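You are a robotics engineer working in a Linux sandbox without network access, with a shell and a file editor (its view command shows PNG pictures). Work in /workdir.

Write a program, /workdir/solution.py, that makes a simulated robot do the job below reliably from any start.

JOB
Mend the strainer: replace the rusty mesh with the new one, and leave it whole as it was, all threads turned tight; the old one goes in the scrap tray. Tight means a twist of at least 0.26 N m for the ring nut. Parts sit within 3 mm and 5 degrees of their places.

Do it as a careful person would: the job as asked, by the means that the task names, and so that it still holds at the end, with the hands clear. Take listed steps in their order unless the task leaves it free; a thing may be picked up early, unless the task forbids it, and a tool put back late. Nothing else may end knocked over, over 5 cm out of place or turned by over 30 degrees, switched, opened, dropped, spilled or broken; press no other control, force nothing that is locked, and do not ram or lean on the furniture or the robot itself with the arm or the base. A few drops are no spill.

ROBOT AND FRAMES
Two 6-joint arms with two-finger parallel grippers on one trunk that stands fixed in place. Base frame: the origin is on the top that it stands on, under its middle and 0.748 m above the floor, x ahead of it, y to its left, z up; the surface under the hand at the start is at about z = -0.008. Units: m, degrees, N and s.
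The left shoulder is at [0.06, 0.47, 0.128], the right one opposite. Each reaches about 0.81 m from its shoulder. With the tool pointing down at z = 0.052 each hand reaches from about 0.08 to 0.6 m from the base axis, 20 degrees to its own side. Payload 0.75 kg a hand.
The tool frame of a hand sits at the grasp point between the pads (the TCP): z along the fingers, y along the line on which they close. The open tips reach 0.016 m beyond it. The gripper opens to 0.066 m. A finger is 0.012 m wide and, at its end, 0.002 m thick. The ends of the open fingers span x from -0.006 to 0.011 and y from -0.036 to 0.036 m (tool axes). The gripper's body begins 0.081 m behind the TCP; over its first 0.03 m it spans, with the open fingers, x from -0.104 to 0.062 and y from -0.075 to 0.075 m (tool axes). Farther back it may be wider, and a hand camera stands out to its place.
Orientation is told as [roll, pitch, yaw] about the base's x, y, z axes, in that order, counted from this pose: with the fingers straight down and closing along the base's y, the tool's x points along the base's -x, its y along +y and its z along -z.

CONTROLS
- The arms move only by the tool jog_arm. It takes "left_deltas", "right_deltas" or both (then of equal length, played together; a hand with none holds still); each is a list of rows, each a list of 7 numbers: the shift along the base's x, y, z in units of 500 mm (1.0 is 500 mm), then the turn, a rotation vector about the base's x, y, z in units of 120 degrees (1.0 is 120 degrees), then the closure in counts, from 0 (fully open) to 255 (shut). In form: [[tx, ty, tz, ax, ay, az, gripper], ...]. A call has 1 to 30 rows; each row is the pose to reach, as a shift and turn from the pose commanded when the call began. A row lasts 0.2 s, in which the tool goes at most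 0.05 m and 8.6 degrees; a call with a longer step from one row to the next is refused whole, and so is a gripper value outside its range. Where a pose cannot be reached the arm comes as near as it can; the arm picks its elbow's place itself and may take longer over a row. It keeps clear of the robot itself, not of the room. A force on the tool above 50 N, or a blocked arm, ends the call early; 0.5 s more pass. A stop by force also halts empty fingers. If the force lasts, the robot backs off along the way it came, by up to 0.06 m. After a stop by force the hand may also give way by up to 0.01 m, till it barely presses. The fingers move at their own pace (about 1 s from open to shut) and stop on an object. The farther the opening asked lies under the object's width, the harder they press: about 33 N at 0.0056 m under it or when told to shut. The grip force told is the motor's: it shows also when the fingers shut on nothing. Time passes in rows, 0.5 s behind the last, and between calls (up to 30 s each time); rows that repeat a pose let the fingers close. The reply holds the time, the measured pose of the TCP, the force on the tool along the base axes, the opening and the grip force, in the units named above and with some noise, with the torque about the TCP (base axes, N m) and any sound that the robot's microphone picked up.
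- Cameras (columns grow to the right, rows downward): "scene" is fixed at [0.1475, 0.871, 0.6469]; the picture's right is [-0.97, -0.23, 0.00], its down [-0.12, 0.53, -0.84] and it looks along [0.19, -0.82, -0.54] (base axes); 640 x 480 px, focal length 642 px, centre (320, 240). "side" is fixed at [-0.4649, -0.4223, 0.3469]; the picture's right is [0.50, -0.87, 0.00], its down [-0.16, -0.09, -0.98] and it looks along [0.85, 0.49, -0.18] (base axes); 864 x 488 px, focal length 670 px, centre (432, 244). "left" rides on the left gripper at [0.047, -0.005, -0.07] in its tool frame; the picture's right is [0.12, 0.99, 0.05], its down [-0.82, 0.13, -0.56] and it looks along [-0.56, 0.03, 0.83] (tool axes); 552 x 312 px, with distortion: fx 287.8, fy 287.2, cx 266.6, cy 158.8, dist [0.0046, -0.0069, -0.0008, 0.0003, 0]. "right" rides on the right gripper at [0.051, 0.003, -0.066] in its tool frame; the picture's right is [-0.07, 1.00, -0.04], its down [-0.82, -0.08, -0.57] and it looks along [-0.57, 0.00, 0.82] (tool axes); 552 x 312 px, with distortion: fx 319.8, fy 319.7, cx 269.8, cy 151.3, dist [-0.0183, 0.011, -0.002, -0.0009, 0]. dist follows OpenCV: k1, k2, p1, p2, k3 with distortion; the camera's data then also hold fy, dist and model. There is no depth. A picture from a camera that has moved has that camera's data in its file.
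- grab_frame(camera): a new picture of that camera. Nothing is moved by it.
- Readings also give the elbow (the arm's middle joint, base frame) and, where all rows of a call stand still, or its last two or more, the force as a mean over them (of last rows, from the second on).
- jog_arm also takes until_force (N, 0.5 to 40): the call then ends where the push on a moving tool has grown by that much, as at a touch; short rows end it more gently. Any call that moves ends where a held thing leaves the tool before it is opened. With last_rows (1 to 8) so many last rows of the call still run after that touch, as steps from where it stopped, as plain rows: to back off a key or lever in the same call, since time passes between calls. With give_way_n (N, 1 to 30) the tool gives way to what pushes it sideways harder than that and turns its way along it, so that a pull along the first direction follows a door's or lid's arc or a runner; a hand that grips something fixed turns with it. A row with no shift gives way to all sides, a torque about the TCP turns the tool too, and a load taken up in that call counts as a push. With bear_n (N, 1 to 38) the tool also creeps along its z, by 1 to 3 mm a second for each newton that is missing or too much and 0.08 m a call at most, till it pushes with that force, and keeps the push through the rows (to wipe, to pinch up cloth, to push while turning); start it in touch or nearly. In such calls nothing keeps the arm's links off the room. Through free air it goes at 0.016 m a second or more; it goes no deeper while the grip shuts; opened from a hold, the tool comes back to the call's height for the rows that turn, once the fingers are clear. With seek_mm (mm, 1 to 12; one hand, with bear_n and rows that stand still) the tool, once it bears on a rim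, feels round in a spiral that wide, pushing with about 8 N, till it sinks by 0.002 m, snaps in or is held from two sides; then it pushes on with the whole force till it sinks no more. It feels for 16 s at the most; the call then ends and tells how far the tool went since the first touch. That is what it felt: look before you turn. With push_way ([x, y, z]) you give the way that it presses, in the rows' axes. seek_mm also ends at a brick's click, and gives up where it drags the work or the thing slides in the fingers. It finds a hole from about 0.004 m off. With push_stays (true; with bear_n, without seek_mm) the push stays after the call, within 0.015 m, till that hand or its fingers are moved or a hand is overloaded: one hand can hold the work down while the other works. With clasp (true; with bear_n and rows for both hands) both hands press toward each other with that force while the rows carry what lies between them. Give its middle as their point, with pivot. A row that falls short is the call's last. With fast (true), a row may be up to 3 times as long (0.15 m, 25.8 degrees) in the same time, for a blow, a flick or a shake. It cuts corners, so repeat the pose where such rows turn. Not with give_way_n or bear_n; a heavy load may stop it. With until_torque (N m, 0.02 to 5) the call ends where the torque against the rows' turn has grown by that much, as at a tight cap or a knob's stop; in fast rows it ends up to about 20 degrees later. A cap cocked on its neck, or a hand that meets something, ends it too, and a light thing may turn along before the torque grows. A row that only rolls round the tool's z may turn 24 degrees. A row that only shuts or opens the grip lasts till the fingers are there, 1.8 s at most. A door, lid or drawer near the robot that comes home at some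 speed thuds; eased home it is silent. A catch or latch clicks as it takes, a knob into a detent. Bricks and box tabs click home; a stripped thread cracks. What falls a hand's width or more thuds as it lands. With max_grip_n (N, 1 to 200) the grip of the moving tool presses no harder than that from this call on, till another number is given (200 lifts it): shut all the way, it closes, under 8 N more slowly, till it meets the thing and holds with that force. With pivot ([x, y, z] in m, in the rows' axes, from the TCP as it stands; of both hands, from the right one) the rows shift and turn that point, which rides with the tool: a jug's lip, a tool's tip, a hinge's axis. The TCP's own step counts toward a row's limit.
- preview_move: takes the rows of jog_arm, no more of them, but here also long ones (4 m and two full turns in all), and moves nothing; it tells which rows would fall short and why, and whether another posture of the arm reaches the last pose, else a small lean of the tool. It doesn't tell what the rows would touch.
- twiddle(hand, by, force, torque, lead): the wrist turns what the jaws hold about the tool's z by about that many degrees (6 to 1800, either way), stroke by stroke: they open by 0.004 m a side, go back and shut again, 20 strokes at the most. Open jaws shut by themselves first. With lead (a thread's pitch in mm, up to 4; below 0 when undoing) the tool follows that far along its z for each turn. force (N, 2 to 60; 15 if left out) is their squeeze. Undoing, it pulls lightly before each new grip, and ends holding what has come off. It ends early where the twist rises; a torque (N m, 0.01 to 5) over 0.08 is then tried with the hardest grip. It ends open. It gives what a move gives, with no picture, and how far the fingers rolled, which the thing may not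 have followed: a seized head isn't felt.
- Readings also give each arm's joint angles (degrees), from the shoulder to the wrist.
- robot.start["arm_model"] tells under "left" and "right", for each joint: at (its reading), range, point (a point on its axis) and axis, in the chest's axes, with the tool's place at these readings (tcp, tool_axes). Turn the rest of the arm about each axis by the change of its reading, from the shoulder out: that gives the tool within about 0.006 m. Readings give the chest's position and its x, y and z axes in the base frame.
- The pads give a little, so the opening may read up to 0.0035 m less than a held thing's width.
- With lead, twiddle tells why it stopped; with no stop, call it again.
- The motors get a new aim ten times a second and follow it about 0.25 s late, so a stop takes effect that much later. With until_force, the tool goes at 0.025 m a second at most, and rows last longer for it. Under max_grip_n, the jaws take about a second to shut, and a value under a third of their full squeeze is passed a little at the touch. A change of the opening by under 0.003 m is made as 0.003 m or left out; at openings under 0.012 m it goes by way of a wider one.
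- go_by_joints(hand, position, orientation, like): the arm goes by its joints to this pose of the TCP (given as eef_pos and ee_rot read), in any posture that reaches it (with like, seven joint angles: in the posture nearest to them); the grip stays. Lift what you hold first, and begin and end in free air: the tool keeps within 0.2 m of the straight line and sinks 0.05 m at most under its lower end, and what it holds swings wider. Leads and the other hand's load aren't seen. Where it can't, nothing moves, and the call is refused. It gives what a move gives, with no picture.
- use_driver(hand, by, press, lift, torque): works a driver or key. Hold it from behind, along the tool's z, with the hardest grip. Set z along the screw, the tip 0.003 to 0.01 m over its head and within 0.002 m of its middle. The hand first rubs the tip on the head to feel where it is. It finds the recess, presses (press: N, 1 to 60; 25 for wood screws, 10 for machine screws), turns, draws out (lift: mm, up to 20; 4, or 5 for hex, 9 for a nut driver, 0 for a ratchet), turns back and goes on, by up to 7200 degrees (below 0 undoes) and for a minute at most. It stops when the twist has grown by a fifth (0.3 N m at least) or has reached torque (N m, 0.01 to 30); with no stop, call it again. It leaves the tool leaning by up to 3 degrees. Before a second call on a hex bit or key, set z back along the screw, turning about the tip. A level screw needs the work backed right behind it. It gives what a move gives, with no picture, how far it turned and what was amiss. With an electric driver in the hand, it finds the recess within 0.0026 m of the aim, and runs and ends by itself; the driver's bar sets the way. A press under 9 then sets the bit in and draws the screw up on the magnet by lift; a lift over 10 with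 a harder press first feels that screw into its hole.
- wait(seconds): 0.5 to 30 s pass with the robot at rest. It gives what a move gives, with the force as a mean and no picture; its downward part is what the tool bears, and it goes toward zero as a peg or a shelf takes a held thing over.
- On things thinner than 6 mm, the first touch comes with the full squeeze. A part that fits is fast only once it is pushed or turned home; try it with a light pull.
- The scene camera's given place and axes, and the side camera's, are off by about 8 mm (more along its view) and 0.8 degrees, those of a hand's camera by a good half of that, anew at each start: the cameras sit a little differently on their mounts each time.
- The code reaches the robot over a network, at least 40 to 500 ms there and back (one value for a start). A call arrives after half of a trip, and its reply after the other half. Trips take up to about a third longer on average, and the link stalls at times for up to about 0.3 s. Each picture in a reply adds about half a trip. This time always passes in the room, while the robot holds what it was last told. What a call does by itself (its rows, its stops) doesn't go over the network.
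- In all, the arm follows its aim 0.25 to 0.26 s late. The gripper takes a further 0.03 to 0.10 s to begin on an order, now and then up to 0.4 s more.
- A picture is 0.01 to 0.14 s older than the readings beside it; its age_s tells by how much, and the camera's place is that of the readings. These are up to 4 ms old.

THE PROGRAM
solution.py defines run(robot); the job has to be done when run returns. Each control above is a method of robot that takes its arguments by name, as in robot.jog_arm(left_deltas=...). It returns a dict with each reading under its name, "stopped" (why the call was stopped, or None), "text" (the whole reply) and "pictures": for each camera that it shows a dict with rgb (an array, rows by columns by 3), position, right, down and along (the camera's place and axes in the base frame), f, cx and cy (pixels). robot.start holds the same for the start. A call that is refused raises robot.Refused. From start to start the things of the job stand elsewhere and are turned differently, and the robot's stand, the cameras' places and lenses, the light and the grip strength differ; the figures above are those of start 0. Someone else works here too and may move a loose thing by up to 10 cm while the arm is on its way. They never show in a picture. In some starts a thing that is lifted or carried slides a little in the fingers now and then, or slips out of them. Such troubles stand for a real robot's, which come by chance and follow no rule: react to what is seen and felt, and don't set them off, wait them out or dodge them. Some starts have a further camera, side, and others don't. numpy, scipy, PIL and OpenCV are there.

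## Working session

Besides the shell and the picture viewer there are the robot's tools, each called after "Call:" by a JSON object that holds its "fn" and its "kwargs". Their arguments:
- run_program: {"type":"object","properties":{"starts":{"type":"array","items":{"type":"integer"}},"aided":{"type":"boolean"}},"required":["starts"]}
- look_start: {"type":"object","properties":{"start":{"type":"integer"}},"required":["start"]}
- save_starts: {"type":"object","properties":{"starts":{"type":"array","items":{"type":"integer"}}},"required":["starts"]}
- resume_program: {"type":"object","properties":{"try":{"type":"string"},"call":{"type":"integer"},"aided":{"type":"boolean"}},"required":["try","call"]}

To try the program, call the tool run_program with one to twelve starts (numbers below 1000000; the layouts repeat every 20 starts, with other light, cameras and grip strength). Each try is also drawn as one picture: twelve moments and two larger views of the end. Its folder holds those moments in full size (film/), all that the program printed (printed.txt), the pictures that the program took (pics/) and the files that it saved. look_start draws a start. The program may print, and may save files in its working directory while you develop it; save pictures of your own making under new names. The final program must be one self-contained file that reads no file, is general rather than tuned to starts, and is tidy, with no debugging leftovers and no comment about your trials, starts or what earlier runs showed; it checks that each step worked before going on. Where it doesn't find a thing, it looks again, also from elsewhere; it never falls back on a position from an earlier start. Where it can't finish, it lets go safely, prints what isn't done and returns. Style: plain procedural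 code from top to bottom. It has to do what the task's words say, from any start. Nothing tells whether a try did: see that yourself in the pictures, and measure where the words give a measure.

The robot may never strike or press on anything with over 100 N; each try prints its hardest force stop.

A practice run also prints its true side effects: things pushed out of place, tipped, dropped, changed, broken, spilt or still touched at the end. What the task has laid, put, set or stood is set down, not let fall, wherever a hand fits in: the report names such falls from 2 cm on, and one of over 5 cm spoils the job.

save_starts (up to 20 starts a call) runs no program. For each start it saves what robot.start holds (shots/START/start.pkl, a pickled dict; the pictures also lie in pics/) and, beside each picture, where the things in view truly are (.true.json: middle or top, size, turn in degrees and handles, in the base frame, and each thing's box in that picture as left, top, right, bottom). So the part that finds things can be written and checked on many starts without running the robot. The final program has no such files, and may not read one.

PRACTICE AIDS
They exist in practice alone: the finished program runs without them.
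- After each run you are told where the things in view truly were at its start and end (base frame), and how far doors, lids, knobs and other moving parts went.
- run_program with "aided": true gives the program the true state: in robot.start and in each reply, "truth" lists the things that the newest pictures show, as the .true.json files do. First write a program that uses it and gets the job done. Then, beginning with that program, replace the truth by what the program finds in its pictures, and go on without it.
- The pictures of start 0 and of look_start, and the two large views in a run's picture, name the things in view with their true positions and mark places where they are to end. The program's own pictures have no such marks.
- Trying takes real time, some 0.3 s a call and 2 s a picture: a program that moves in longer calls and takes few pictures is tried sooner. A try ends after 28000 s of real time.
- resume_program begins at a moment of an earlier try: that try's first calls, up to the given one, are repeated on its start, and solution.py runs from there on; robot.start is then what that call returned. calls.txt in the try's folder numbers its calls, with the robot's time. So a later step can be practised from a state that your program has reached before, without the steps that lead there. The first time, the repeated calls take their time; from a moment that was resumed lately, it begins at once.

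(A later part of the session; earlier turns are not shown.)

```bash
cd /workdir && cat v3/b_*.py v3/c_*.py v3/d_*.py
```

```text
# ---------------------------------------------------------------- cameras

def camera_axes(picture):
    return Rotation.from_matrix(np.array([picture["right"], picture["down"], picture["along"]]).T).as_matrix()


def project(picture, points):
    """Pixels of points given in the camera's axes."""
    depth = np.maximum(points[..., 2], 1e-3)
    x, y = points[..., 0] / depth, points[..., 1] / depth
    k1, k2, p1, p2, k3 = picture.get("dist", np.zeros(5))
    r2 = np.minimum(x * x + y * y, 2.5)
    scale = 1 + k1 * r2 + k2 * r2 ** 2 + k3 * r2 ** 3
    x, y = (x * scale + 2 * p1 * x * y + p2 * (r2 + 2 * x * x), y * scale + p1 * (r2 + 2 * y * y) + 2 * p2 * x * y)
    return np.stack([picture["f"] * x + picture["cx"] - 0.5, picture.get("fy", picture["f"]) * y + picture["cy"] - 0.5], -1)


def profiles(image, pixels, normals, reach):
    """Slope of the image along a short line through each pixel."""
    offsets = np.arange(-reach - 1, reach + 1.01, 0.5)
    spots = (pixels[:, None] + offsets[None, :, None] * normals[:, None]).astype(np.float32)
    values = cv2.remap(image, spots[..., 0], spots[..., 1], cv2.INTER_LINEAR, borderMode=cv2.BORDER_REPLICATE)
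    return offsets[2:-2], (values[:, 4:] - values[:, :-4]) / 2


def peaks(offsets, slopes):
    index, rows = np.clip(slopes.argmax(1), 1, len(offsets) - 2), np.arange(len(slopes))
    a, b, c = slopes[rows, index - 1], slopes[rows, index], slopes[rows, index + 1]
    fine = np.clip(0.5 * (a - c) / np.minimum(a - 2 * b + c, -1e-6), -1, 1)
    return offsets[index] + 0.5 * fine, np.where((b >= a) & (b >= c), b, 0)


# Three edges of a finger in the tool's axes, and the part of each that the camera sees.
FINGER_EDGES = np.array([[[-17.96, 4.61, -30], [-0.83, -0.12, 17]],
                         [[-2, 0.01, 15.14], [8, 0.15, 15.44]],
                         [[7.93, 0.94, 17], [17.42, 21.69, -30]]])
FINGER_SPANS = [np.linspace(0, 0.93, 20), np.linspace(0.25, 0.75, 6), np.linspace(0.05, 0.8, 20)]
FINGER_OUTLINE = np.array([[-27, 7, -55], [-2, -0.3, 16.5], [8.6, -0.3, 16.5], [8.6, 1.5, 16.5],
                           [21, 29, -46], [21, 90, -46], [-27, 90, -55]])


def calibrate(hand, picture):
    """Find how the hand's camera truly sits from the fingers in its picture."""
    p, R = read_pose(hand)
    spot, axes = R.T @ (np.array(picture["position"]) * 1000 - p), R.T @ camera_axes(picture)
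    S.told_mount[hand] = spot, axes
    points, tangents = [], []
    for side in (-1, 1):
        for edge, span in zip(FINGER_EDGES, FINGER_SPANS):
            a, b = (edge + [0, opening(hand) / 2, 0]) * [1, side, 1]
            points.append(a + span[:, None] * (b - a))
            tangents.append(np.tile(side * (b - a) / norm(b - a), (len(span), 1)))
    points, tangents = np.vstack(points), np.vstack(tangents)
    image = np.log(cv2.GaussianBlur(picture["rgb"].astype(np.float32).mean(2), (0, 0), 0.7) + 40)

    def seen(x, where):
        return project(picture, (where - spot - x[:3]) @ (turn(x[3:]) @ axes))

    x, spread = np.zeros(6), np.array([4, 4, 4, 0.3, 0.3, 0.3])
    for reach in (30, 25, 18, 12, 8, 4, 3, 2, 2):
        pixels = seen(x, points)
        along = seen(x, points + 0.1 * tangents) - pixels
        normals = along[:, ::-1] * [1, -1] / np.linalg.norm(along, axis=1)[:, None]
        offset, strength = peaks(*profiles(image, pixels, normals, reach))
        good = (strength > 0.08) & (pixels > 4).all(1) & (pixels < np.array(image.shape[::-1]) - 5).all(1)
        found = pixels + offset[:, None] * normals
        x = least_squares(lambda y: np.r_[((seen(y, points) - found) * normals).sum(1)[good] / max(0.5, reach / 5), y / spread],
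                          x, loss="soft_l1").x
    S.mount[hand] = spot + x[:3], turn(x[3:]) @ axes


def tints_of(picture):
    """Red over green, green over blue and lightness, as logarithms."""
    red, green, blue = np.moveaxis(np.log(cv2.GaussianBlur(picture["rgb"].astype(np.float32), (0, 0), 1.5) + 8), 2, 0)
    return np.array([red - green, green - blue, np.minimum(np.minimum(red, green), blue)])


def white_of(picture):
    """The tint of the lightest part of a picture, which is the white table."""
    tints = tints_of(picture)
    return np.median(tints[:, tints[2] >= np.percentile(tints[2], 92)], axis=1)[:, None, None]


COLOURS = {
    "red": lambda warm, yellow, light: (warm > 0.3) & (yellow < 0.45 * warm),
    "rust": lambda warm, yellow, light: (warm > 0.13) & (yellow > 0),
    "blue": lambda warm, yellow, light: yellow < -0.1,
    "white": lambda warm, yellow, light: (np.hypot(warm, yellow) < 0.13) & (light > -1.1),
    "yellow": lambda warm, yellow, light: (yellow > 0.15) & (np.abs(warm - 0.04) < 0.12 + 0.1 * yellow),
    "board": lambda warm, yellow, light: np.hypot(warm + 0.24, yellow - 0.12) < 0.15,
    "clear": lambda warm, yellow, light: warm < 0.2,
}


def coloured(view, colour):
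    return COLOURS[colour](*view.tints) & ~view.hidden


def edge_maps(image):
    """How much of an edge each pixel is, for eight directions of the edge's normal."""
    gx, gy = [cv2.Sobel(image, cv2.CV_32F, *order, scale=1 / 8) for order in ((1, 0), (0, 1))]
    slopes = np.array([np.linalg.norm(gx * np.cos(a) + gy * np.sin(a), axis=2) for a in np.arange(8) * np.pi / 8], np.float32)
    merit = slopes / (slopes + 8)
    return np.array([cv2.GaussianBlur(layer, (0, 0), 1.0) for layer in merit - np.roll(merit, 4, axis=0)])


def lookup(image, pixels, along=None):
    """Values at these pixels, 0 outside the picture; edge maps also need the way that each edge runs."""
    height, width = image.shape[-2:]
    u, v = np.round(pixels[..., 0]).astype(int), np.round(pixels[..., 1]).astype(int)
    index = np.clip(v, 0, height - 1), np.clip(u, 0, width - 1)
    if along is not None:
        index = np.round(np.arctan2(along[:, 0], -along[:, 1]) * 8 / np.pi).astype(int) % 8, *index
    return image[index] * ((u >= 0) & (u < width) & (v >= 0) & (v < height))


def make_view(hand, picture, width):
    """A hand camera's picture with the camera's place and axes, and where the fingers hide the scene."""
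    told_spot, told_axes = S.told_mount[hand]
    spot, axes = S.mount[hand]
    R = camera_axes(picture) @ told_axes.T
    p = np.array(picture["position"]) * 1000 - R @ told_spot
    tool = lean(hand, p) @ R
    fingers = np.zeros(picture["rgb"].shape[:2], np.uint8)
    plain = {key: value for key, value in picture.items() if key != "dist"}
    for side in (-1, 1):
        corners = (FINGER_OUTLINE + [0, width / 2, 0]) * [1, side, 1]
        cv2.fillPoly(fingers, [np.round(project(plain, (corners - spot) @ axes)).astype(np.int32)], 1)
    hidden = cv2.dilate(fingers, np.ones((7, 7)), borderType=cv2.BORDER_CONSTANT, borderValue=1) > 0
    image = np.log(cv2.GaussianBlur(picture["rgb"].astype(np.float32), (0, 0), 0.8) + 50) * 150
    return types.SimpleNamespace(
        hand=hand, picture=picture, tcp=p, tool=tool, eye=p + tool @ spot, axes=tool @ axes, hidden=hidden,
        image=image, edges=edge_maps(image), tints=tints_of(picture) - S.white[hand])


def look(hand):
    return make_view(hand, S.robot.grab_frame(camera=hand)["pictures"][hand], opening(hand))


def pixels_of(view, points):
    return project(view.picture, (np.asarray(points, float) - view.eye) @ view.axes)


def rays_of(view, pixels):
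    picture = view.picture
    matrix = np.array([[picture["f"], 0, picture["cx"]], [0, picture.get("fy", picture["f"]), picture["cy"]], [0, 0, 1.0]])
    flat = cv2.undistortPoints(np.asarray(pixels, float).reshape(-1, 1, 2) + 0.5, matrix,
                               np.array(picture.get("dist", np.zeros(5)), float)).reshape(-1, 2)
    return np.c_[flat, np.ones(len(flat))] @ view.axes.T


def spots_at(view, pixels, height):
    """Where the rays through these pixels meet a level plane."""
    rays = rays_of(view, pixels)
    return view.eye + rays * ((height - view.eye[2]) / np.minimum(rays[:, 2], -1e-3))[:, None]


# ---------------------------------------------------------------- edge models

def rim(radius, z, count=48):
    angles = np.arange(count) * 2 * np.pi / count
    return (np.c_[radius * np.cos(angles), radius * np.sin(angles), np.full(count, z)],
            np.c_[-np.sin(angles), np.cos(angles), np.zeros(count)])


def segment(a, b, count):
    a, b = np.array(a, float), np.array(b, float)
    return np.linspace(a, b, count + 2)[1:-1], np.tile((b - a) / norm(b - a), (count, 1))


def flanks(radius, z0, z1, eye, count=8):
    """The two outline edges of an upright cylinder."""
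    distance = norm(eye[:2])
    if distance < radius * 1.02:
        return []
    angles = np.arctan2(eye[1], eye[0]) + np.array([-1, 1]) * np.arccos(radius / distance)
    return [segment([x, y, z0], [x, y, z1], count) for x, y in zip(radius * np.cos(angles), radius * np.sin(angles))]


def covered(points, eye, solids, margin=0.15):
    """Which points lie behind one of these upright cylinders (radius, bottom, top)."""
    result, way = np.zeros(len(points), bool), eye - points
    way[:, 2] += 1e-9
    for radius, z0, z1 in solids:
        a, b = (z0 + margin - points[:, 2]) / way[:, 2], (z1 - margin - points[:, 2]) / way[:, 2]
        low, high = np.maximum(np.minimum(a, b), 0), np.minimum(np.maximum(a, b), 1)
        nearest = np.clip(-(points[:, :2] * way[:, :2]).sum(1) / (way[:, :2] ** 2).sum(1), low, high)
        result |= (low < high) & (np.linalg.norm(points[:, :2] + nearest[:, None] * way[:, :2], axis=1) < radius - margin)
    return result


def join(curves):
    return np.vstack([points for points, _ in curves]), np.vstack([tangents for _, tangents in curves])


def head_edges(eye):
    """Foot plate, body and pipe ends of the head; its x runs along the pipes."""
    curves = [rim(26.8, 5.3, 40), *flanks(26.8, 5.3, 40, eye, 4)]
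    for side in (-1, 1):
        curves += [segment([-45.5, side * 40, 5.3], [45.5, side * 40, 5.3], 20),
                   segment([side * 54.6, -31, 5.3], [side * 54.6, 31, 5.3], 16)]
    corner, tangents = rim(9.1, 5.3, 16)
    slanted = (np.abs(corner[:, :2]) > 0.1).all(1)
    curves.append((corner[slanted] + np.sign(corner[slanted]) * [45.5, 30.9, 0], tangents[slanted]))
    centre, lay, stand = np.array([0, 0, 24.7]), [1, 2, 0], [2, 0, 1]
    pipe_eye = (eye - centre)[lay]
    corners = np.radians(60 * np.arange(7))
    corners = np.c_[17 * np.cos(corners), 17 * np.sin(corners), np.zeros(7)]
    pipes = []
    for side in (-1, 1):
        pipes += [*flanks(12.75, side * 28, side * 40.6, pipe_eye, 4), *flanks(10.4, side * 52, side * 66, pipe_eye, 4),
                  rim(10.1, side * 66, 24)]
        for a, b in zip(corners, corners[1:]):
            pipes += [segment(a + side * 40.6 * UP, a + side * 52 * UP, 3),
                      *[segment(a + side * x * UP, b + side * x * UP, 4) for x in (40.6, 52)]]
    points, tangents = join(curves + [(p[:, stand] + centre, t[:, stand]) for p, t in pipes])
    solids = [(12.75, -40.6, 40.6), (10.1, -66, 66), (14.7, 40.6, 52), (14.7, -52, -40.6)]
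    keep = ~covered((points - centre)[:, lay], pipe_eye, solids, 0.05) & ~covered(points, eye, [(26.8, 5.3, 45)])
    return points[keep], tangents[keep]


def edges_of(stack, eye):
    """Visible edges of parts stacked on one axis, given as {name: height of its foot}."""
    curves, solids = [], []
    for name, foot in stack.items():
        shape = SHAPES[name]
        if name == "head":
            curves.append(head_edges(eye))
        curves += [rim(radius, foot + z, count) for radius, z, count in shape["rims"]]
        for radius, z0, z1, count in shape["flanks"]:
            curves += flanks(radius, foot + z0, foot + z1, eye, count)
        solids += [(radius, foot + z0, foot + z1) for radius, z0, z1 in shape["solids"]]
    points, tangents = join(curves)
    keep = ~covered(points, eye, solids)
    keep[0] |= not keep.any()
    return points[keep], tangents[keep]


def outline(view, stack, origin, axes):
    """A placed stack's edge points, their pixels and the way that each edge runs in the picture."""
    points, tangents = edges_of(stack, (view.eye - origin) @ axes)
    points = points @ axes.T + origin
    pixels = pixels_of(view, points)
    along = pixels_of(view, points + 0.05 * tangents @ axes.T) - pixels
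    return points, pixels, along / (np.linalg.norm(along, axis=1)[:, None] + 1e-12)


def sides_of(view, pixels, origin, axes):
    """Weights that average an outline's points over each of its four sides."""
    a, b = pixels_of(view, [origin, origin + axes[:, 2]])
    offsets = pixels - (pixels.min(0) + pixels.max(0)) / 2
    angles = np.degrees(np.arctan2(offsets[:, 1], offsets[:, 0])) - bearing(b - a)
    member = (np.round(angles / 90) % 4)[:, None] == np.arange(4)
    return member / np.maximum(member.sum(0), 1)


def judge(view, stack, origin, axes):
    """A placed stack with scores for how well the picture bears it out, in all and on its weakest side."""
    _, pixels, along = outline(view, stack, origin, axes)
    seen = lookup(~view.hidden, pixels)
    merit = lookup(view.edges, pixels, along) * seen
    return types.SimpleNamespace(origin=origin, axes=axes, seen=seen.mean(), score=merit.sum() / max(seen.sum(), 0.3 * len(seen)),
                                 weakest=(merit @ sides_of(view, pixels, origin, axes)).min())


def best(fits):
    return max(fits, key=lambda fit: fit.score, default=None)


def clearest(fits):
    return max(fits, key=lambda fit: fit.score + fit.weakest + fit.seen / 5, default=None)


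def track(view, stack, origin, axes, spread, pivot=0.0):
    """Fit a stack's edges to the picture, from a guess with this spread (shift and turn, in the stack's axes)."""
    spread, centre = np.array(spread, float), pivot * UP

    def pose(x):
        R = axes @ turn(x[3:])
        return origin + axes @ (centre + x[:3]) - R @ centre, R

    def measure(x, reach):
        p, R = pose(x)
        points, pixels, along = outline(view, stack, p, R)
        keep = lookup(~view.hidden, pixels)
        keep[0] |= not keep.any()
        points, pixels, along = (points[keep] - p) @ R, pixels[keep], along[keep]
        normals = along[:, ::-1] * [1, -1]
        lines = [profiles(view.image, pixels + side * along, normals, reach) for side in (-1.2, 0, 1.2)]
        moved = [pixels_of(view, points @ R.T + p) for p, R in map(pose, x + np.eye(6) / 100)]
        return lines[0][0], np.linalg.norm(sum(slopes for _, slopes in lines) / 3, axis=2), ((moved - pixels) * normals).sum(2).T * 100

    offsets, slopes, J = measure(np.zeros(6), 45)
    merit = slopes / (slopes + 12)
    merit -= cv2.blur(merit, (25, 1))
    random, trials, rows = np.random.default_rng(0), np.zeros((1, 6)), np.arange(len(J))
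    for count, blur, scale in ((6000, 5, 1), (3000, 3.6, 0.4), (2000, 2.4, 0.16), (1500, 1.6, 0.064)):
        soft = cv2.GaussianBlur(merit, (0, 1), sigmaX=blur, sigmaY=0.01)
        trials = trials[random.integers(len(trials), size=count)] + random.normal(size=(count, 6)) * spread * scale
        index = np.clip(np.round((trials @ J.T - offsets[0]) * 2).astype(int), 0, len(offsets) - 1)
        score = soft[rows, index].mean(1) - 0.001 * ((trials / spread) ** 2).sum(1)
        trials = trials[np.argsort(-score)[:count // 100]]
    x = trials[0]
    for reach in (3, 2.5, 2, 1.5):
        offsets, slopes, J = measure(x, reach)
        offset, strength = peaks(offsets, slopes)
        step, scale = np.zeros(6), reach / 4
        for _ in range(4):
            miss = J @ step - offset
            weight = (strength > 4) * strength / (strength + 8) / (scale ** 2 + miss ** 2) / 2
            step -= np.linalg.solve(J.T @ (J * weight[:, None]) + np.diag(spread ** -2), J.T @ (weight * miss) + (x + step) / spread ** 2)
        x = x + step
    return judge(view, stack, *pose(x))


def scan(view, stack, origin, axes, reach, plane=np.eye(3)[:, :2]):
    """Score the places of a stack on a plane round a guess; gives (score, origin, axes) for each tile of it."""
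    edges, results = view.edges * ~view.hidden, []
    tile = float(np.clip(norm(origin - view.eye) / 6, 20, 45))
    count = int(np.ceil(reach / tile - 0.5))
    for shift in tile * (np.argwhere(np.ones((2 * count + 1,) * 2)) - count):
        p = origin + plane @ shift
        distance = (p - view.eye) @ view.axes[:, 2]
        if norm(shift) > reach + tile / 2 or not 40 < distance < 520 or norm((p - view.eye) @ view.axes[:, :2] * [1, 1.5]) > 1.5 * distance:
            continue
        points, pixels, along = outline(view, stack, p, axes)
        side = int(np.clip(tile * view.picture["f"] / distance / 1.5, 4, 40))
        steps = (np.argwhere(np.ones((side, side))) + 0.5) / side - 0.5
        J = np.array([pixels_of(view, points + way * tile / 2) - pixels_of(view, points - way * tile / 2) for way in plane.T])
        sides = lookup(edges, pixels + np.tensordot(steps, J, 1), along) @ sides_of(view, pixels, p, axes)
        score = sides.mean(1) + sides.min(1)
        results.append((float(score.max()), p + tile * plane @ steps[score.argmax()], axes))
    return results

# Each part as rims (radius, height, points), flanks (radius, from, to, points) and opaque cylinders, from its foot up.
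SHAPES = {
    "head": dict(rims=[], flanks=[], solids=[(22.5, 40, 56)]),
    "neck": dict(rims=[(20.1, 56.2, 48), (22.9, 56.4, 48), (26.8, 41.2, 40)], flanks=[], solids=[]),
    "post": dict(rims=[(6.7, 60.4, 24)], flanks=[], solids=[(8.2, 46, 58.5)]),
    "mesh": dict(rims=[(12.5, 54.5, 36), (8.6, 54, 28), (12.5, 0.4, 36), (8.6, 1, 28)], flanks=[(12.5, 0, 55, 12)], solids=[(12.4, 1, 54)]),
    "plug": dict(rims=[(14.3, 10.8, 48), (6.5, 22.8, 16)], flanks=[], solids=[(14.3, 8, 10.8), (6.5, 10.8, 22.8)]),
    "bowl": dict(rims=[(9.1, 83.7, 36), (5.1, 94.2, 20), (3.7, 95.7, 20)], flanks=[(5.2, 85, 94, 5)],
                 solids=[(9.1, 79.6, 83.7), (5, 83.7, 94.2), (17, 10, 76)]),
    "ring": dict(rims=[(28.4, 19.2, 72), (20.6, 19.2, 48), (28.4, 0.3, 48)], flanks=[], solids=[(28.4, 0.3, 19.2)]),
    "knob": dict(rims=[(24.1, 12.1, 48), (21.6, 16.2, 48), (24.1, -0.5, 48)], flanks=[(24.1, 0, 12, 4)],
                 solids=[(24.1, -0.5, 12.1), (21.6, 12.1, 16.2)]),
}
SEATS = {"head": 0, "neck": 0, "post": 0, "mesh": 46, "plug": 93, "bowl": 50, "ring": 46.8, "knob": 134}


def stack_of(*names):
    return {name: SEATS[name] for name in ("head", *names)}


def part(shape, colour, patch, radius, height, hold, width, gape, draw, stops, bite, push, stack=None, carried=None):
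    """patch: heights at which the colour shows; hold: height of the grip; width, gape: openings that hold it and pass it;
    draw: lift that frees it from the head; stops: heights over its seat for lining up; bite: from where it is guided;
    push: force that takes it home; stack, carried: what belongs to it when it stands and when it hangs."""
    stack, carried = stack or {shape: 0}, carried or {shape: 0}
    return types.SimpleNamespace(**locals())


PARTS = {
    "bowl": part("bowl", "red", [100], 29, 100, 43, 38, WIDE, 83, [73, 18], 4, 14,
                 {"bowl": 0, "ring": 0, "knob": 84}, {"bowl": 0, "ring": -3, "knob": 84}),
    "plug": part("plug", "blue", [7, 10, 13], 15, 23, 33, 13.6, 40, 30, [13], 8, 26),
    "old mesh": part("mesh", "rust", [16, 25, 33], 13, 55, 40, 23.4, 48, 30, [19], 4, 0),
    "new mesh": part("mesh", "white", [16, 25, 33], 13, 55, 40, 23.4, 48, 30, [19], 4, 0),
}


# ---------------------------------------------------------------- getting about

# The hand as boxes in the tool's axes: x from and to, half width beyond the half opening or in all, height over the TCP.
FINGER_BOXES = [(-12, 14, 12, -16), (-22, 20, 28, 5), (-30, 24, 38, 35)]
BODY_BOXES = [(25, 66, 25, 58), (-35, 35, 75, 81), (-104, 62, 40, 81), (-50, 50, 50, 150)]

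# The robot's mast, which leans back, and its foot as upright cylinders (place, radius, top).
MAST = [(np.array([x, 0.0, 0.0]), 25, 1000) for x in (0, -30, -60)]
MAST_FOOT = (np.zeros(3), 52, 100)


def floor(hand):
    return S.head[hand][2] if hand in S.head else 0.0


def obstacles(hand, but=()):
    """What is known to stand about, as upright cylinders (place, radius, top)."""
    found = [MAST_FOOT]
    found += [(p, PARTS[name].radius, p[2] + PARTS[name].height) for name, p in S.loose.items() if name not in but]
    if S.tray is not None and "tray" not in but:
        found.append((S.tray, 70, S.tray[2] + 18))
    if S.head and "head" not in but:
        seer = hand if hand in S.head else next(iter(S.head))
        head, pipe = S.head[seer], about_z(S.heading[seer])[:, 0]
        top = max(foot + z for name, foot in S.stack.items() for _, _, z in SHAPES[name]["solids"])
        found += [(head, 29, head[2] + top), *[(head + side * 48 * pipe, 20, head[2] + 42) for side in (-1, 1)]]
    return found


def clearance(p, R, gape, others):
    """The least gap between the hand and these obstacles."""
    boxes = [(x0, x1, half + gape / 2, z) for x0, x1, half, z in FINGER_BOXES] + BODY_BOXES
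    points = np.vstack([np.mgrid[x0:x1:9j, -half:half:9j, -z:-z:1j].reshape(3, -1).T for x0, x1, half, z in boxes]) @ R.T + p
    return min(np.maximum(np.linalg.norm((points - spot)[:, :2], axis=1) - radius, points[:, 2] - top).min()
               for spot, radius, top in others + MAST)


def stance(hand, p, gape, tilt=0.0, but=()):
    """The tool axes that leave the hand most room at this place."""
    others = obstacles(hand, but)

    def merit(offset):
        yaw = outward(hand, p) + offset
        short = max(0, stretch(hand, p + 35 * UP, posture(yaw, tilt)) - WRIST_REACH + 10)
        return min(clearance(p, posture(yaw, tilt), gape, others), 25) - 5 * short - abs(offset) / 30

    return posture(outward(hand, p) + max(range(-105, 106, 15), key=merit), tilt)


def tilt_for(hand, p):
    """The least tilt at which the hand reaches this place."""
    for tilt in range(0, 46, 2):
        if stretch(hand, p, lean(hand, p).T @ posture(outward(hand, p), tilt)) < WRIST_REACH - 12:
            return tilt
    raise Trouble("the %s hand does not reach that far" % hand)


def drawn_in(hand, p, R):
    """This place, or the nearest one toward the shoulder that the hand reaches."""
    way = about_z(outward(hand, p))[:, 0]
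    while stretch(hand, p, lean(hand, p).T @ R) > WRIST_REACH - 5:
        p = p - 3 * way
    return p


def held_pose(hand):
    p, R = place(hand), tool_axes(hand)
    return p + R @ S.held[hand].origin, R @ S.held[hand].axes


def hull(stack, origin, axes):
    """Points round the ends of a placed stack's solids."""
    rims = [rim(radius, foot + z, 16)[0] for name, foot in stack.items() for radius, *ends in SHAPES[name]["solids"] for z in ends]
    return np.vstack(rims) @ axes.T + origin


def safe_height(hand, a, b):
    """The height at which the hand and its load pass over all that stands between two places."""
    hang, held = 16.0, S.held[hand]
    if held:
        hang = max(hang, place(hand)[2] - hull(held.stack, *held_pose(hand))[:, 2].min())
    height, way = floor(hand) + PARTS["new mesh"].height + hang, (b - a)[:2]
    for spot, radius, top in obstacles(hand):
        gap = norm((spot - a)[:2] - way * np.clip((spot - a)[:2] @ way / max(way @ way, 1e-6), 0, 1)) - radius
        if gap < 135:
            height = max(height, top + hang if gap < 70 else top - 55)
    return height + 16


def travel(hand, p, R):
    """Go to a pose over the top of everything."""
    p0, R0 = place(hand), tool_axes(hand)
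    swing = wrap(yaw_of(R) - outward(hand, p)) - wrap(yaw_of(R0) - outward(hand, p0)) + outward(hand, p) - outward(hand, p0)
    if norm((p - p0)[:2]) > 15 or abs(swing) > 20:
        height = safe_height(hand, p0, p)
        a, b = [drawn_in(hand, np.r_[q[:2], max(height, q[2])], Q) for q, Q in ((p0, R0), (p, R))]
        if a[2] > p0[2] + 4:
            glide(hand, a, R0, 15)
        if abs(swing) > 150:
            between = posture(yaw_of(R0) + swing / 2)
            glide(hand, drawn_in(hand, (a + b) / 2, between), between)
        glide(hand, b, R)
        if norm(b - p) < 1:
            return
    glide(hand, p, R, 15)


def withdraw(hand):
    """Move the hand out of the other's way."""
    p = shoulder(hand) * [1, 0.7, 0] + [150, 0, 240]
    travel(hand, p, posture(outward(hand, p)))


def take_turn(hand):
    """Give this hand the work place to itself."""
    for other in S.at_work - {hand}:
        withdraw(other)
    S.at_work = {hand}
```

```bash
cd /workdir && cat v3/e_*.py v3/f_*.py
```

```text
# ---------------------------------------------------------------- finding things

SEEN, SURE = 0.2, 0.27


def lose(hand):
    """Note that the held part has left the fingers."""
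    held, S.held[hand] = S.held[hand], None
    S.last_seen[held.name] = np.r_[place(hand)[:2], floor(hand)]


def watch(hand):
    """Take a picture; if the hand holds a part, note how that now sits and leave it out of the view."""
    view, held = look(hand), S.held[hand]
    if held:
        if opening(hand) < 5:
            raise Trouble("the %s has left the fingers" % held.name)
        guess = view.tcp + view.tool @ held.origin, view.tool @ held.axes
        pivot = -held.origin @ held.axes[:, 2]
        near, far = [track(view, held.stack, *guess, spread, pivot) for spread in ((1, 0.7, 1, 0.7, 1.5, 0.01), (4, 1, 5, 2, 9, 0.01))]
        fit = far if far.score > near.score + 0.04 else near
        held.origin, held.axes = view.tool.T @ (fit.origin - view.tcp), view.tool.T @ fit.axes
        shadow = np.zeros(view.hidden.shape, np.uint8)
        cv2.fillConvexPoly(shadow, cv2.convexHull(pixels_of(view, hull(held.stack, fit.origin, fit.axes)).astype(np.int32)), 1)
        view.hidden |= cv2.dilate(shadow, np.ones((9, 9))) > 0
    return view


def gaze(hand, spot, height, yaw=None):
    """Look at a spot from at least this far above it, past the fingers and what they hold."""
    yaw = outward(hand, spot) if yaw is None else yaw
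    for _ in range(3):
        back, side = 0.4 * height - 20, 0.42 * (height + 68) if S.held[hand] else 0
        p = max((spot + about_z(yaw) @ [-back, way * side, height] for way in (-1, 1)),
                key=lambda q: min(norm(q[:2]), 200) - stretch(hand, q) / 4)
        p[:2] *= max(1, 155 / norm(p[:2]))
        p = drawn_in(hand, p, posture(yaw))
        p[2] = max(p[2], safe_height(hand, p, p))
        height = p[2] - spot[2]
    travel(hand, drawn_in(hand, p, posture(yaw)), posture(yaw))
    return watch(hand)


def in_work_area(hand, spot):
    return -40 < spot[0] < (S.head[hand][0] + 190 if hand in S.head else 400) and abs(spot[1]) < 380


def search(hand, near, height, detect, what):
    """Look at a place, then from higher up all round it, until a picture shows the thing."""
    first = outward(hand, near) + 180
    spots = [near + about_z(first + angle)[:, 0] * radius
             for radius, count in ((0, 1), (100, 5), (190, 8)) for angle in np.arange(count) * 360 / count]
    for spot, above in [(near, height)] + [(spot, 235 - near[2]) for spot in spots if in_work_area(hand, spot)]:
        found = detect(gaze(hand, spot, above))
        if found is not None:
            return found
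    raise Trouble("the %s is nowhere to be seen" % what)


def close_fits(view, stack, places, spread, pivot):
    """Close fits at the best of the scanned places, where the picture bears them out."""
    places = sorted(places, key=lambda entry: -entry[0])[:10]
    fits = [track(view, stack, origin, axes, spread, pivot) for _, origin, axes in places]
    return [fit for fit in fits if fit.score > SEEN]


def colour_share(view, name, fit):
    """How much of a placed part has the part's colour."""
    kind = PARTS[name]
    points = np.vstack([rim(0.6 * kind.radius, z, 12)[0] for z in kind.patch])
    pixels = pixels_of(view, points @ fit.axes.T + fit.origin)
    return lookup(coloured(view, kind.colour), pixels).sum() / max(lookup(~view.hidden, pixels).sum(), 6)


def detect_part(view, name, near, reach):
    """A loose part near a place, standing or, if it is a mesh, lying."""
    kind, ground = PARTS[name], np.r_[near[:2], floor(view.hand)]
    places = scan(view, kind.stack, ground, np.eye(3), reach)
    fits = close_fits(view, kind.stack, places, (2, 2, 3, 1, 1, 0.01), kind.height / 2)
    if kind.shape == "mesh":
        poses = [about_z(yaw) @ turn([0, 90, 0]) for yaw in range(0, 180, 10)]
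        places = [entry for axes in poses for entry in scan(view, kind.stack, ground + 8 * UP - 27 * axes[:, 2], axes, reach)]
        fits += [fit for fit in close_fits(view, kind.stack, places, (4, 2, 2, 4, 1, 0.01), kind.height / 2) if fit.weakest > 0.09]
    return clearest(fit for fit in fits if fit.seen > 0.7 and colour_share(view, name, fit) > 0.35
                    and in_work_area(view.hand, fit.origin) and all(norm((middle_of(name, fit) - p)[:2]) > 20 for p in S.mirages))


def middle_of(name, fit):
    return fit.origin + fit.axes[:, 2] * PARTS[name].height / 2


def find_part(hand, name):
    """Search for a loose part and make sure of it from close by."""
    S.loose.pop(name, None)
    S.mirages = []

    def detect(view):
        near = S.last_seen.get(name, view.tcp)
        fit = detect_part(view, name, near, 45) or detect_part(view, name, spots_at(view, [270, 110], floor(hand))[0], view.eye[2])
        if fit and view.tcp[2] - floor(hand) > PARTS[name].height + 100:
            middle = middle_of(name, fit)
            fit = detect_part(gaze(hand, middle, 100), name, middle, 45)
            S.mirages += [] if fit else [middle]
        return fit

    known = name in S.last_seen
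    near = S.last_seen[name] if known else S.head[hand] + [-55, -70, 0]
    fit = search(hand, near, PARTS[name].height + 70 if known else 235, detect, name)
    S.loose[name] = S.last_seen[name] = np.r_[middle_of(name, fit)[:2], floor(hand)]
    return fit


def follow(view, name, fit):
    """Refresh the pose of a loose part from a picture in which it should be about where it was."""
    kind = PARTS[name]
    spread = (2, 2, 0.5 if name == "plug" else 2.5, 0.5, 0.5, 0.01) if fit.axes[2, 2] > 0.5 else (2.5, 2, 2, 3, 0.5, 0.01)
    fits = close_fits(view, kind.stack, scan(view, kind.stack, fit.origin, fit.axes, 20), spread, kind.height / 2)
    if not fits:
        raise Trouble("the %s is not where it was" % name)
    return clearest(fits)


def note_head(view, fit):
    """Take over the head's place and, as the head stands upright, the lean of the hand."""
    hand, level = view.hand, turn_onto(fit.axes[:, 2], UP)
    swing = about_z(outward(hand, view.tcp))
    S.lean[hand] = swing.T @ level @ swing @ S.lean[hand]
    S.head[hand] = view.tcp + level @ (fit.origin - view.tcp)
    S.heading[hand] = bearing(fit.axes[:, 0])
    view.tool, view.axes, view.eye = level @ view.tool, level @ view.axes, view.tcp + level @ (view.eye - view.tcp)


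def fit_head(view, spread):
    """The head about where it was; it may have slid and turned a little."""
    head, heading = S.head[view.hand], S.heading[view.hand]
    fit = track(view, S.stack, head, about_z(heading), spread, 60)
    if fit.score < SURE:
        rough = best(track(view, S.stack, head, about_z(heading + angle), (8, 8, *spread[2:5], 5), 60) for angle in range(-36, 37, 12))
        fit = best([fit, track(view, S.stack, rough.origin, rough.axes, spread, 60)])
    return fit


def sight_head(view, spread=(2.5, 2.5, 1.5, 0.3, 0.3, 2.5)):
    """Refresh the head's place, unless the hand's load hides it."""
    if judge(view, S.stack, S.head[view.hand], about_z(S.heading[view.hand])).seen > 0.25:
        fit = fit_head(view, spread)
        if fit.score < SEEN:
            raise Trouble("the strainer is not where it was")
        note_head(view, fit)


def detect_head(view):
    """The strainer anywhere in a picture: by its knob, or else by its round parts."""
    hand = view.hand
    if "knob" in S.stack:
        _, _, sizes, middles = cv2.connectedComponentsWithStats(coloured(view, "red").astype(np.uint8))
        spots = spots_at(view, middles, floor(hand) + 146)
        areas = sizes[:, 4] * (((spots - view.eye) @ view.axes[:, 2]) / view.picture["f"]) ** 2
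        feet, pivot, spread = spots[(areas > 800) & (areas < 4000) & (sizes[:, 4] > 400)] - 146 * UP, 146, (8, 8, 8, 3, 3, 5)
    else:
        round_parts = {name: foot for name, foot in S.stack.items() if name != "head"}
        places = sorted(scan(view, round_parts, S.head[hand], np.eye(3), 160), key=lambda entry: -entry[0])
        feet, pivot, spread = [origin for _, origin, _ in places[:3]], 60, (3, 3, 4, 1.5, 1.5, 5)
    fits = [track(view, S.stack, foot, about_z(heading), spread, pivot) for foot in feet[:4] for heading in range(-180, 0, 15)]
    fits = close_fits(view, S.stack, [(fit.score, fit.origin, fit.axes) for fit in fits], (3, 3, 3, 1, 1, 2), pivot)
    return best(fit for fit in fits if fit.seen > (0.3 if S.held[hand] else 0.6))


def find_head(hand, yaw=None):
    """Get a good look at the strainer, searching for it if need be."""
    def detect(view):
        fit = detect_head(view)
        if fit:
            note_head(view, fit)
        return fit

    for _ in range(3):
        if hand in S.head:
            view = gaze(hand, S.head[hand] + 60 * UP, 150 if "bowl" in S.stack else 115, yaw)
            fit = fit_head(view, (6, 6, 5, 1.3, 1.3, 5))
            if fit.score > SEEN + 0.03 and fit.seen > 0.25:
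                note_head(view, fit)
                sight_head(view)
                return view
        near = S.head.get(hand, next(iter(S.head.values()), np.array([210.0, 30, 0])))
        search(hand, near + 60 * UP, 180, detect, "strainer")
    raise Trouble("the strainer cannot be made out")


def gauge(view, shape):
    """How a part sits on the head: its fit, the height of its foot and its slant."""
    head, foot = S.head[view.hand], S.stack.get(shape, SEATS[shape])
    fit = track(view, {shape: 0}, head + foot * UP, np.eye(3), (0.3, 0.3, 3, 2.5, 2.5, 0.01), 8)
    return fit, fit.origin[2] - head[2], norm(turn_of(turn_onto(fit.axes[:, 2], UP)))


CELL, CELLS = 5.0, 141


def cells_round(middle):
    """The cells of a level map round a place."""
    steps = (np.arange(CELLS) - CELLS // 2) * CELL
    return middle + np.stack([*np.meshgrid(steps, steps, indexing="ij"), np.zeros((CELLS, CELLS))], -1)


def detect_tray(view):
    """The middle of the tray's floor: a yellow patch of its size with the board round it."""
    cells = cells_round(np.r_[view.tcp[:2], floor(view.hand) + 12])
    pixels = pixels_of(view, cells)
    yellow, board, seen = [lookup(mask, pixels).astype(np.float32) for mask in (coloured(view, "yellow"), coloured(view, "board"), ~view.hidden)]
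    radius = np.hypot(*np.mgrid[-19:20, -19:20]) * CELL
    disc, border = radius < 58, (radius > 76) & (radius < 95)
    score = cv2.filter2D(2 * yellow - seen, -1, disc / disc.sum())
    score *= cv2.filter2D(board - 0.3 * seen - yellow, -1, border / border.sum()) > 0
    index = np.unravel_index(score.argmax(), score.shape)
    return cells[index] - 8 * UP if score[index] > 0.55 else None


def find_tray(hand):
    near = S.head[hand] + [80, -170, 0] if S.tray is None else S.tray
    S.tray = search(hand, near, 220, detect_tray, "scrap tray")


def free_spot(hand, name, fetcher):
    """A bare place on the board, well away from the head, where this hand can put a part for that one to fetch."""
    head = S.head[hand]
    cells, free = cells_round(head), np.zeros((CELLS, CELLS), bool)
    p = np.r_[head[:2], max(head[2] + 210, safe_height(hand, head, head))]
    travel(hand, drawn_in(hand, p, DOWN), posture(outward(hand, head)))
    for angle in (0, 50, 100, 150):
        roll(hand, -np.sign(outward(hand, head)) * angle - wrist(hand))
        view = watch(hand)
        free |= lookup(cv2.medianBlur(coloured(view, "board").astype(np.uint8), 5), pixels_of(view, cells)) > 0
    roll(hand, -outward(hand, head) - wrist(hand))
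    room = cv2.distanceTransform(free.astype(np.uint8), cv2.DIST_L2, 5) * CELL
    for spot, radius, _ in obstacles(hand):
        room = np.minimum(room, np.linalg.norm((cells - spot)[..., :2], axis=2) - radius)
    away, *reaches = [np.linalg.norm((cells - spot)[..., :2], axis=2) for spot in (head, shoulder(hand), shoulder(fetcher))]
    usable = (away > 95 + PARTS[name].radius) & (np.minimum(*reaches) > 260) & (np.maximum(*reaches) < 540)
    merit = np.where(usable, np.minimum(room, 70) - away / 15 - np.abs(cells - head)[..., 0] / 20, -np.inf)
    index = np.unravel_index(merit.argmax(), merit.shape)
    if room[index] < PARTS[name].radius + 12:
        raise Trouble("there is no room to put the %s down" % name)
    return cells[index]


# ---------------------------------------------------------------- handling parts

MEETING = np.array([200.0, 0.0, 215.0])


def upright(hand, spot, R):
    """The tool pose near these axes at which the held part stands on a spot; with none, the TCP is there."""
    held = S.held[hand]
    if not held:
        return spot, R
    R = turn_onto(R @ held.axes[:, 2], UP) @ R
    return spot - R @ held.origin, R


def seize(hand, name, origin, axes):
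    """Shut the fingers on a part that has this pose."""
    kind = PARTS[name]
    p, R = place(hand), tool_axes(hand)
    if abs(grip(hand, 0) - kind.width) > 4:
        raise Trouble("the fingers missed the %s" % name)
    S.held[hand] = types.SimpleNamespace(name=name, stack=dict(kind.carried), origin=R.T @ (origin - p) * [1, 0, 1], axes=R.T @ axes)
    S.loose.pop(name, None)


def release(hand):
    """Let the held part go and rise clear of it."""
    kind = PARTS[S.held[hand].name]
    ease(hand)
    p, R, top = place(hand), tool_axes(hand), hull(S.held[hand].stack, *held_pose(hand))[:, 2].max()
    S.held[hand] = None
    grip(hand, kind.gape)
    glide(hand, drawn_in(hand, np.r_[p[:2], top + 30], R), R, 10)


def close_in(hand, name, foot, R):
    """The last step before a grip: the plug's short handle is found by touching the disc under it."""
    if name == "plug":
        grip(hand, 20)
        if not feel(hand, foot + 18 * UP, R, 6):
            raise Trouble("the fingers did not meet the plug")


def take(hand, name, tilt=0.0):
    """Pick up a loose part."""
    kind = PARTS[name]
    fit = find_standing(hand, name)
    R = stance(hand, fit.origin + kind.hold * UP, kind.gape, tilt, but=[name])
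    travel(hand, fit.origin + (kind.height + 35) * UP, R)
    for height, across in ((kind.height + 25, 2), (kind.height + 12, 1.2), (kind.hold, 0.8), (kind.hold, 1.2)):
        fit.axes = np.eye(3)
        fit = follow(watch(hand), name, fit)
        settle(hand, fit.origin + height * UP, R, across)
        if height > kind.height + 20:
            grip(hand, kind.gape)
    close_in(hand, name, fit.origin, R)
    seize(hand, name, fit.origin, np.eye(3))
    watch(hand)
    glide(hand, place(hand) + 30 * UP, R, 10)
    watch(hand)


def take_lying(hand, name, fit):
    """Pick up a lying mesh by one end, from the board's side if there is room; the hand leans away from the mast."""
    kind, middle = PARTS[name], middle_of(name, fit)

    def axes_for(yaw):
        way = about_z(yaw)[:, 0]
        bank = -15 * np.sign(np.cross(way, middle)[2]) if norm(middle[:2]) < 150 else 0
        return turn(way * bank) @ posture(yaw, 35), way

    def merit(yaw):
        R, way = axes_for(yaw)
        room = min(clearance(middle - 17 * way + 10 * UP, R, kind.gape, obstacles(hand, [name])), 0)
        return room - max(0, abs(wrap(yaw - outward(hand, middle))) - 120) - 10 * np.sign(way @ (S.head[hand] - middle))

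    yaw = max((bearing(fit.axes[:, 2]) + flip for flip in (0, 180)), key=merit)
    R, way = axes_for(yaw)
    travel(hand, middle - 30 * way - 85 * R[:, 2], R)
    grip(hand, kind.gape)
    for distance in (45, 20, 6):
        fit = follow(watch(hand), name, fit)
        R, way = axes_for(yaw + wrap(bearing(fit.axes[:, 2]) - yaw, 180))
        p = middle_of(name, fit) - 17 * way + 11 * np.cross(way, R[:, 1]) - distance * R[:, 2]
        settle(hand, p, R, 1.5)
    fit = follow(watch(hand), name, fit)
    if not feel(hand, p - 18 * UP, R, 5):
        raise Trouble("the fingers did not get down to the %s" % name)
    ease(hand)
    seize(hand, name, middle_of(name, fit) + way * kind.height / 2, turn_onto(UP, -way))
    glide(hand, place(hand) - 60 * R[:, 2], R, 10)
    watch(hand)


def hand_over(giver, name):
    """One hand holds a mesh out sideways, by itself or by its plug; the other grips its free end and draws it away."""
    taker, held = OTHER[giver], S.held[giver]
    toward = np.array([0.0, SIDE[giver], 0.0])
    ready = {hand: MEETING + [35, 175 * SIDE[hand], 0] for hand in HANDS}
    stack = {shape: foot - held.stack["mesh"] for shape, foot in held.stack.items()}
    offer = DOWN if "plug" in stack else posture(-90 * SIDE[giver], 35)
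    offer, facing = turn_onto(offer @ held.axes[:, 2], toward) @ offer, turn_onto(-UP, toward) @ DOWN
    grip(taker, WIDE)
    for hand in (giver, taker):
        travel(hand, ready[hand], DOWN)
    S.at_work = set(HANDS)
    try:
        glide(giver, MEETING - offer @ (held.origin + held.stack["mesh"] * held.axes[:, 2]), offer)
        glide(taker, MEETING - 105 * toward + 30 * facing[:, 0], facing)
        watch(giver)
        origin, axes = held_pose(giver)
        view = watch(taker)
        places = scan(view, stack, origin + held.stack["mesh"] * axes[:, 2], axes, 55, axes[:, :2])
        fit = clearest(close_fits(view, stack, places, (2, 2, 10, 5, 5, 0.01), 0))
        for depth in (-30, -10, 4, 13):
            if not fit or fit.score < SEEN:
                raise Trouble("the %s hand does not see the %s" % (taker, name))
            way = fit.axes[:, 2]
            R = turn_onto(facing[:, 2], way) @ facing
            settle(taker, fit.origin + depth * way, R, 1.5, 1.5)
            fit = track(watch(taker), stack, fit.origin, fit.axes, (2, 2, 3, 2, 2, 0.01))
            print("apart", depth, fit.score, tool_axes(taker).T @ (fit.origin - place(taker)))  # DBG
        seize(taker, name, fit.origin + PARTS[name].height * fit.axes[:, 2], fit.axes @ DOWN)
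        if "plug" not in stack:
            S.held[giver] = None
            grip(giver, WIDE)
        glide(taker, place(taker) - 45 * way, R, 3)
        del held.stack["mesh"]
    finally:
        for hand in (taker, giver):
            glide(hand, ready[hand], DOWN)
    for hand in HANDS:
        watch(hand)


def find_standing(hand, name):
    """Find a loose part; a lying mesh is first passed to the other hand, which stands it up."""
    for _ in range(3):
        take_turn(hand)
        grip(hand, WIDE)
        fit, helper = find_part(hand, name), OTHER[hand]
        if fit.axes[2, 2] > 0.5:
            return fit
        set_aside(helper, helper)
        take_turn(hand)
        take_lying(hand, name, fit)
        hand_over(hand, name)
        set_aside(helper, hand)
    raise Trouble("the %s does not stay upright" % name)


def set_aside(hand, fetcher):
    if S.held[hand]:
        take_turn(hand)
        put_down(hand, free_spot(hand, S.held[hand].name, fetcher))


def put_down(hand, spot):
    """Stand the held part on a spot."""
    name = S.held[hand].name
    kind = PARTS[name]
    R = stance(hand, spot + kind.hold * UP, kind.gape, but=["tray"] if name == "old mesh" else [])
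    travel(hand, *upright(hand, spot + 35 * UP, R))
    watch(hand)
    glide(hand, *upright(hand, spot + 12 * UP, R), 10)
    if not feel(hand, *upright(hand, spot - 20 * UP, R), 6):
        raise Trouble("the %s found no footing" % name)
    S.loose[name] = S.last_seen[name] = held_pose(hand)[0]
    release(hand)


def head_stance(hand, height):
    """Tool axes for work on the head, with its pipes to either side of the picture where the reach allows."""
    p = S.head[hand] + height * UP
    tilt = tilt_for(hand, p)
    offset = wrap(S.heading[hand] + 90 - outward(hand, p), 180)
    return posture(outward(hand, p) + (0 if tilt else offset), tilt)


def hover(hand, height, R, across=0.7):
    """Bring the held part's foot, or else the TCP, onto the head's axis at this height."""
    for _ in range(4):
        settle(hand, *upright(hand, S.head[hand] + height * UP, R), across)
        view = watch(hand)
        sight_head(view)
        miss = upright(hand, S.head[hand] + height * UP, R)[0] - place(hand)
        if norm(miss[:2]) < across + 0.2 and abs(miss[2]) < 2.5:
            break
    return view


def come_over(hand, height, R):
    travel(hand, *upright(hand, S.head[hand] + height * UP, R))
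    sight_head(watch(hand), (5, 5, 4, 1, 1, 4))
    hover(hand, height, R, 1.5)


def lift_off(hand, name, rest):
    """Draw the uppermost part off the head, which leaves this stack."""
    kind = PARTS[name]
    foot = S.stack[kind.shape]
    grip(hand, WIDE)
    find_head(hand)
    R = head_stance(hand, foot + kind.hold + kind.draw)
    come_over(hand, foot + kind.height + 28, R)
    grip(hand, kind.gape)
    hover(hand, foot + kind.hold, R, 0.9)
    close_in(hand, name, S.head[hand] + foot * UP, R)
    seize(hand, name, S.head[hand] + foot * UP, np.eye(3))
    p = place(hand)
    glide(hand, p + 12 * UP, R, 3)
    for _ in range(6):
        if place(hand)[2] < p[2] + 8:
            nudge(hand, 3)
    view, rise = watch(hand), place(hand)[2] - p[2]
    fits = [track(view, {"head": 0}, S.head[hand] + z * UP, about_z(S.heading[hand]), (2, 2, 1.5, 1, 1, 3)) for z in (0, rise)]
    print("lift", name, rise, support(hand), *[x for fit in fits for x in (fit.score, fit.origin - S.head[hand])])  # DBG
    if rise < 8 or best(fits).origin[2] > S.head[hand][2] + 0.6 * rise:
        feel(hand, p - 3 * UP, R, 6)
        release(hand)
        raise Trouble("the %s does not come off" % name)
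    S.stack = stack_of(*rest)
    glide(hand, p + kind.draw * UP, R, 6)


def seat(hand, name, result):
    """Lower the held part onto the head and push it home, which gives this stack."""
    kind = PARTS[name]
    home = SEATS[kind.shape]
    find_head(hand, yaw_of(head_stance(hand, home + kind.hold + kind.draw)))
    R = head_stance(hand, home + kind.hold + kind.draw)
    come_over(hand, home + kind.draw, R)
    for height in kind.stops:
        if held_pose(hand)[0][2] > S.head[hand][2] + home + height + 25:
            if feel(hand, *upright(hand, S.head[hand] + (home + height + 4) * UP, R), 7, 5):
                raise Trouble("the %s caught on the way down" % name)
        hover(hand, home + height, R, 0.6)
    for _ in range(3):
        feel(hand, *upright(hand, S.head[hand] + (home - 8) * UP, R), 8)
        short = held_pose(hand)[0][2] - S.head[hand][2] - home
        print("seat", name, held_pose(hand)[0] - S.head[hand], short)  # DBG
        if short < kind.bite:
            break
        hover(hand, home + kind.stops[-1], R, 0.5)
    else:
        raise Trouble("the %s does not go in" % name)
    if kind.push:
        feel(hand, place(hand) - 15 * UP, tool_axes(hand), kind.push)
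    if name == "plug":
        ease(hand)
        grip(hand, 20)
        feel(hand, place(hand) - 15 * UP, tool_axes(hand), kind.push)
    release(hand)
    S.stack = stack_of(*result)
    view = watch(hand)
    sight_head(view)
    top = "knob" if name == "bowl" else kind.shape
    fit, foot, slant = gauge(view, top)
    print("gauge", name, fit.score, foot - SEATS[top], slant)  # DBG
```

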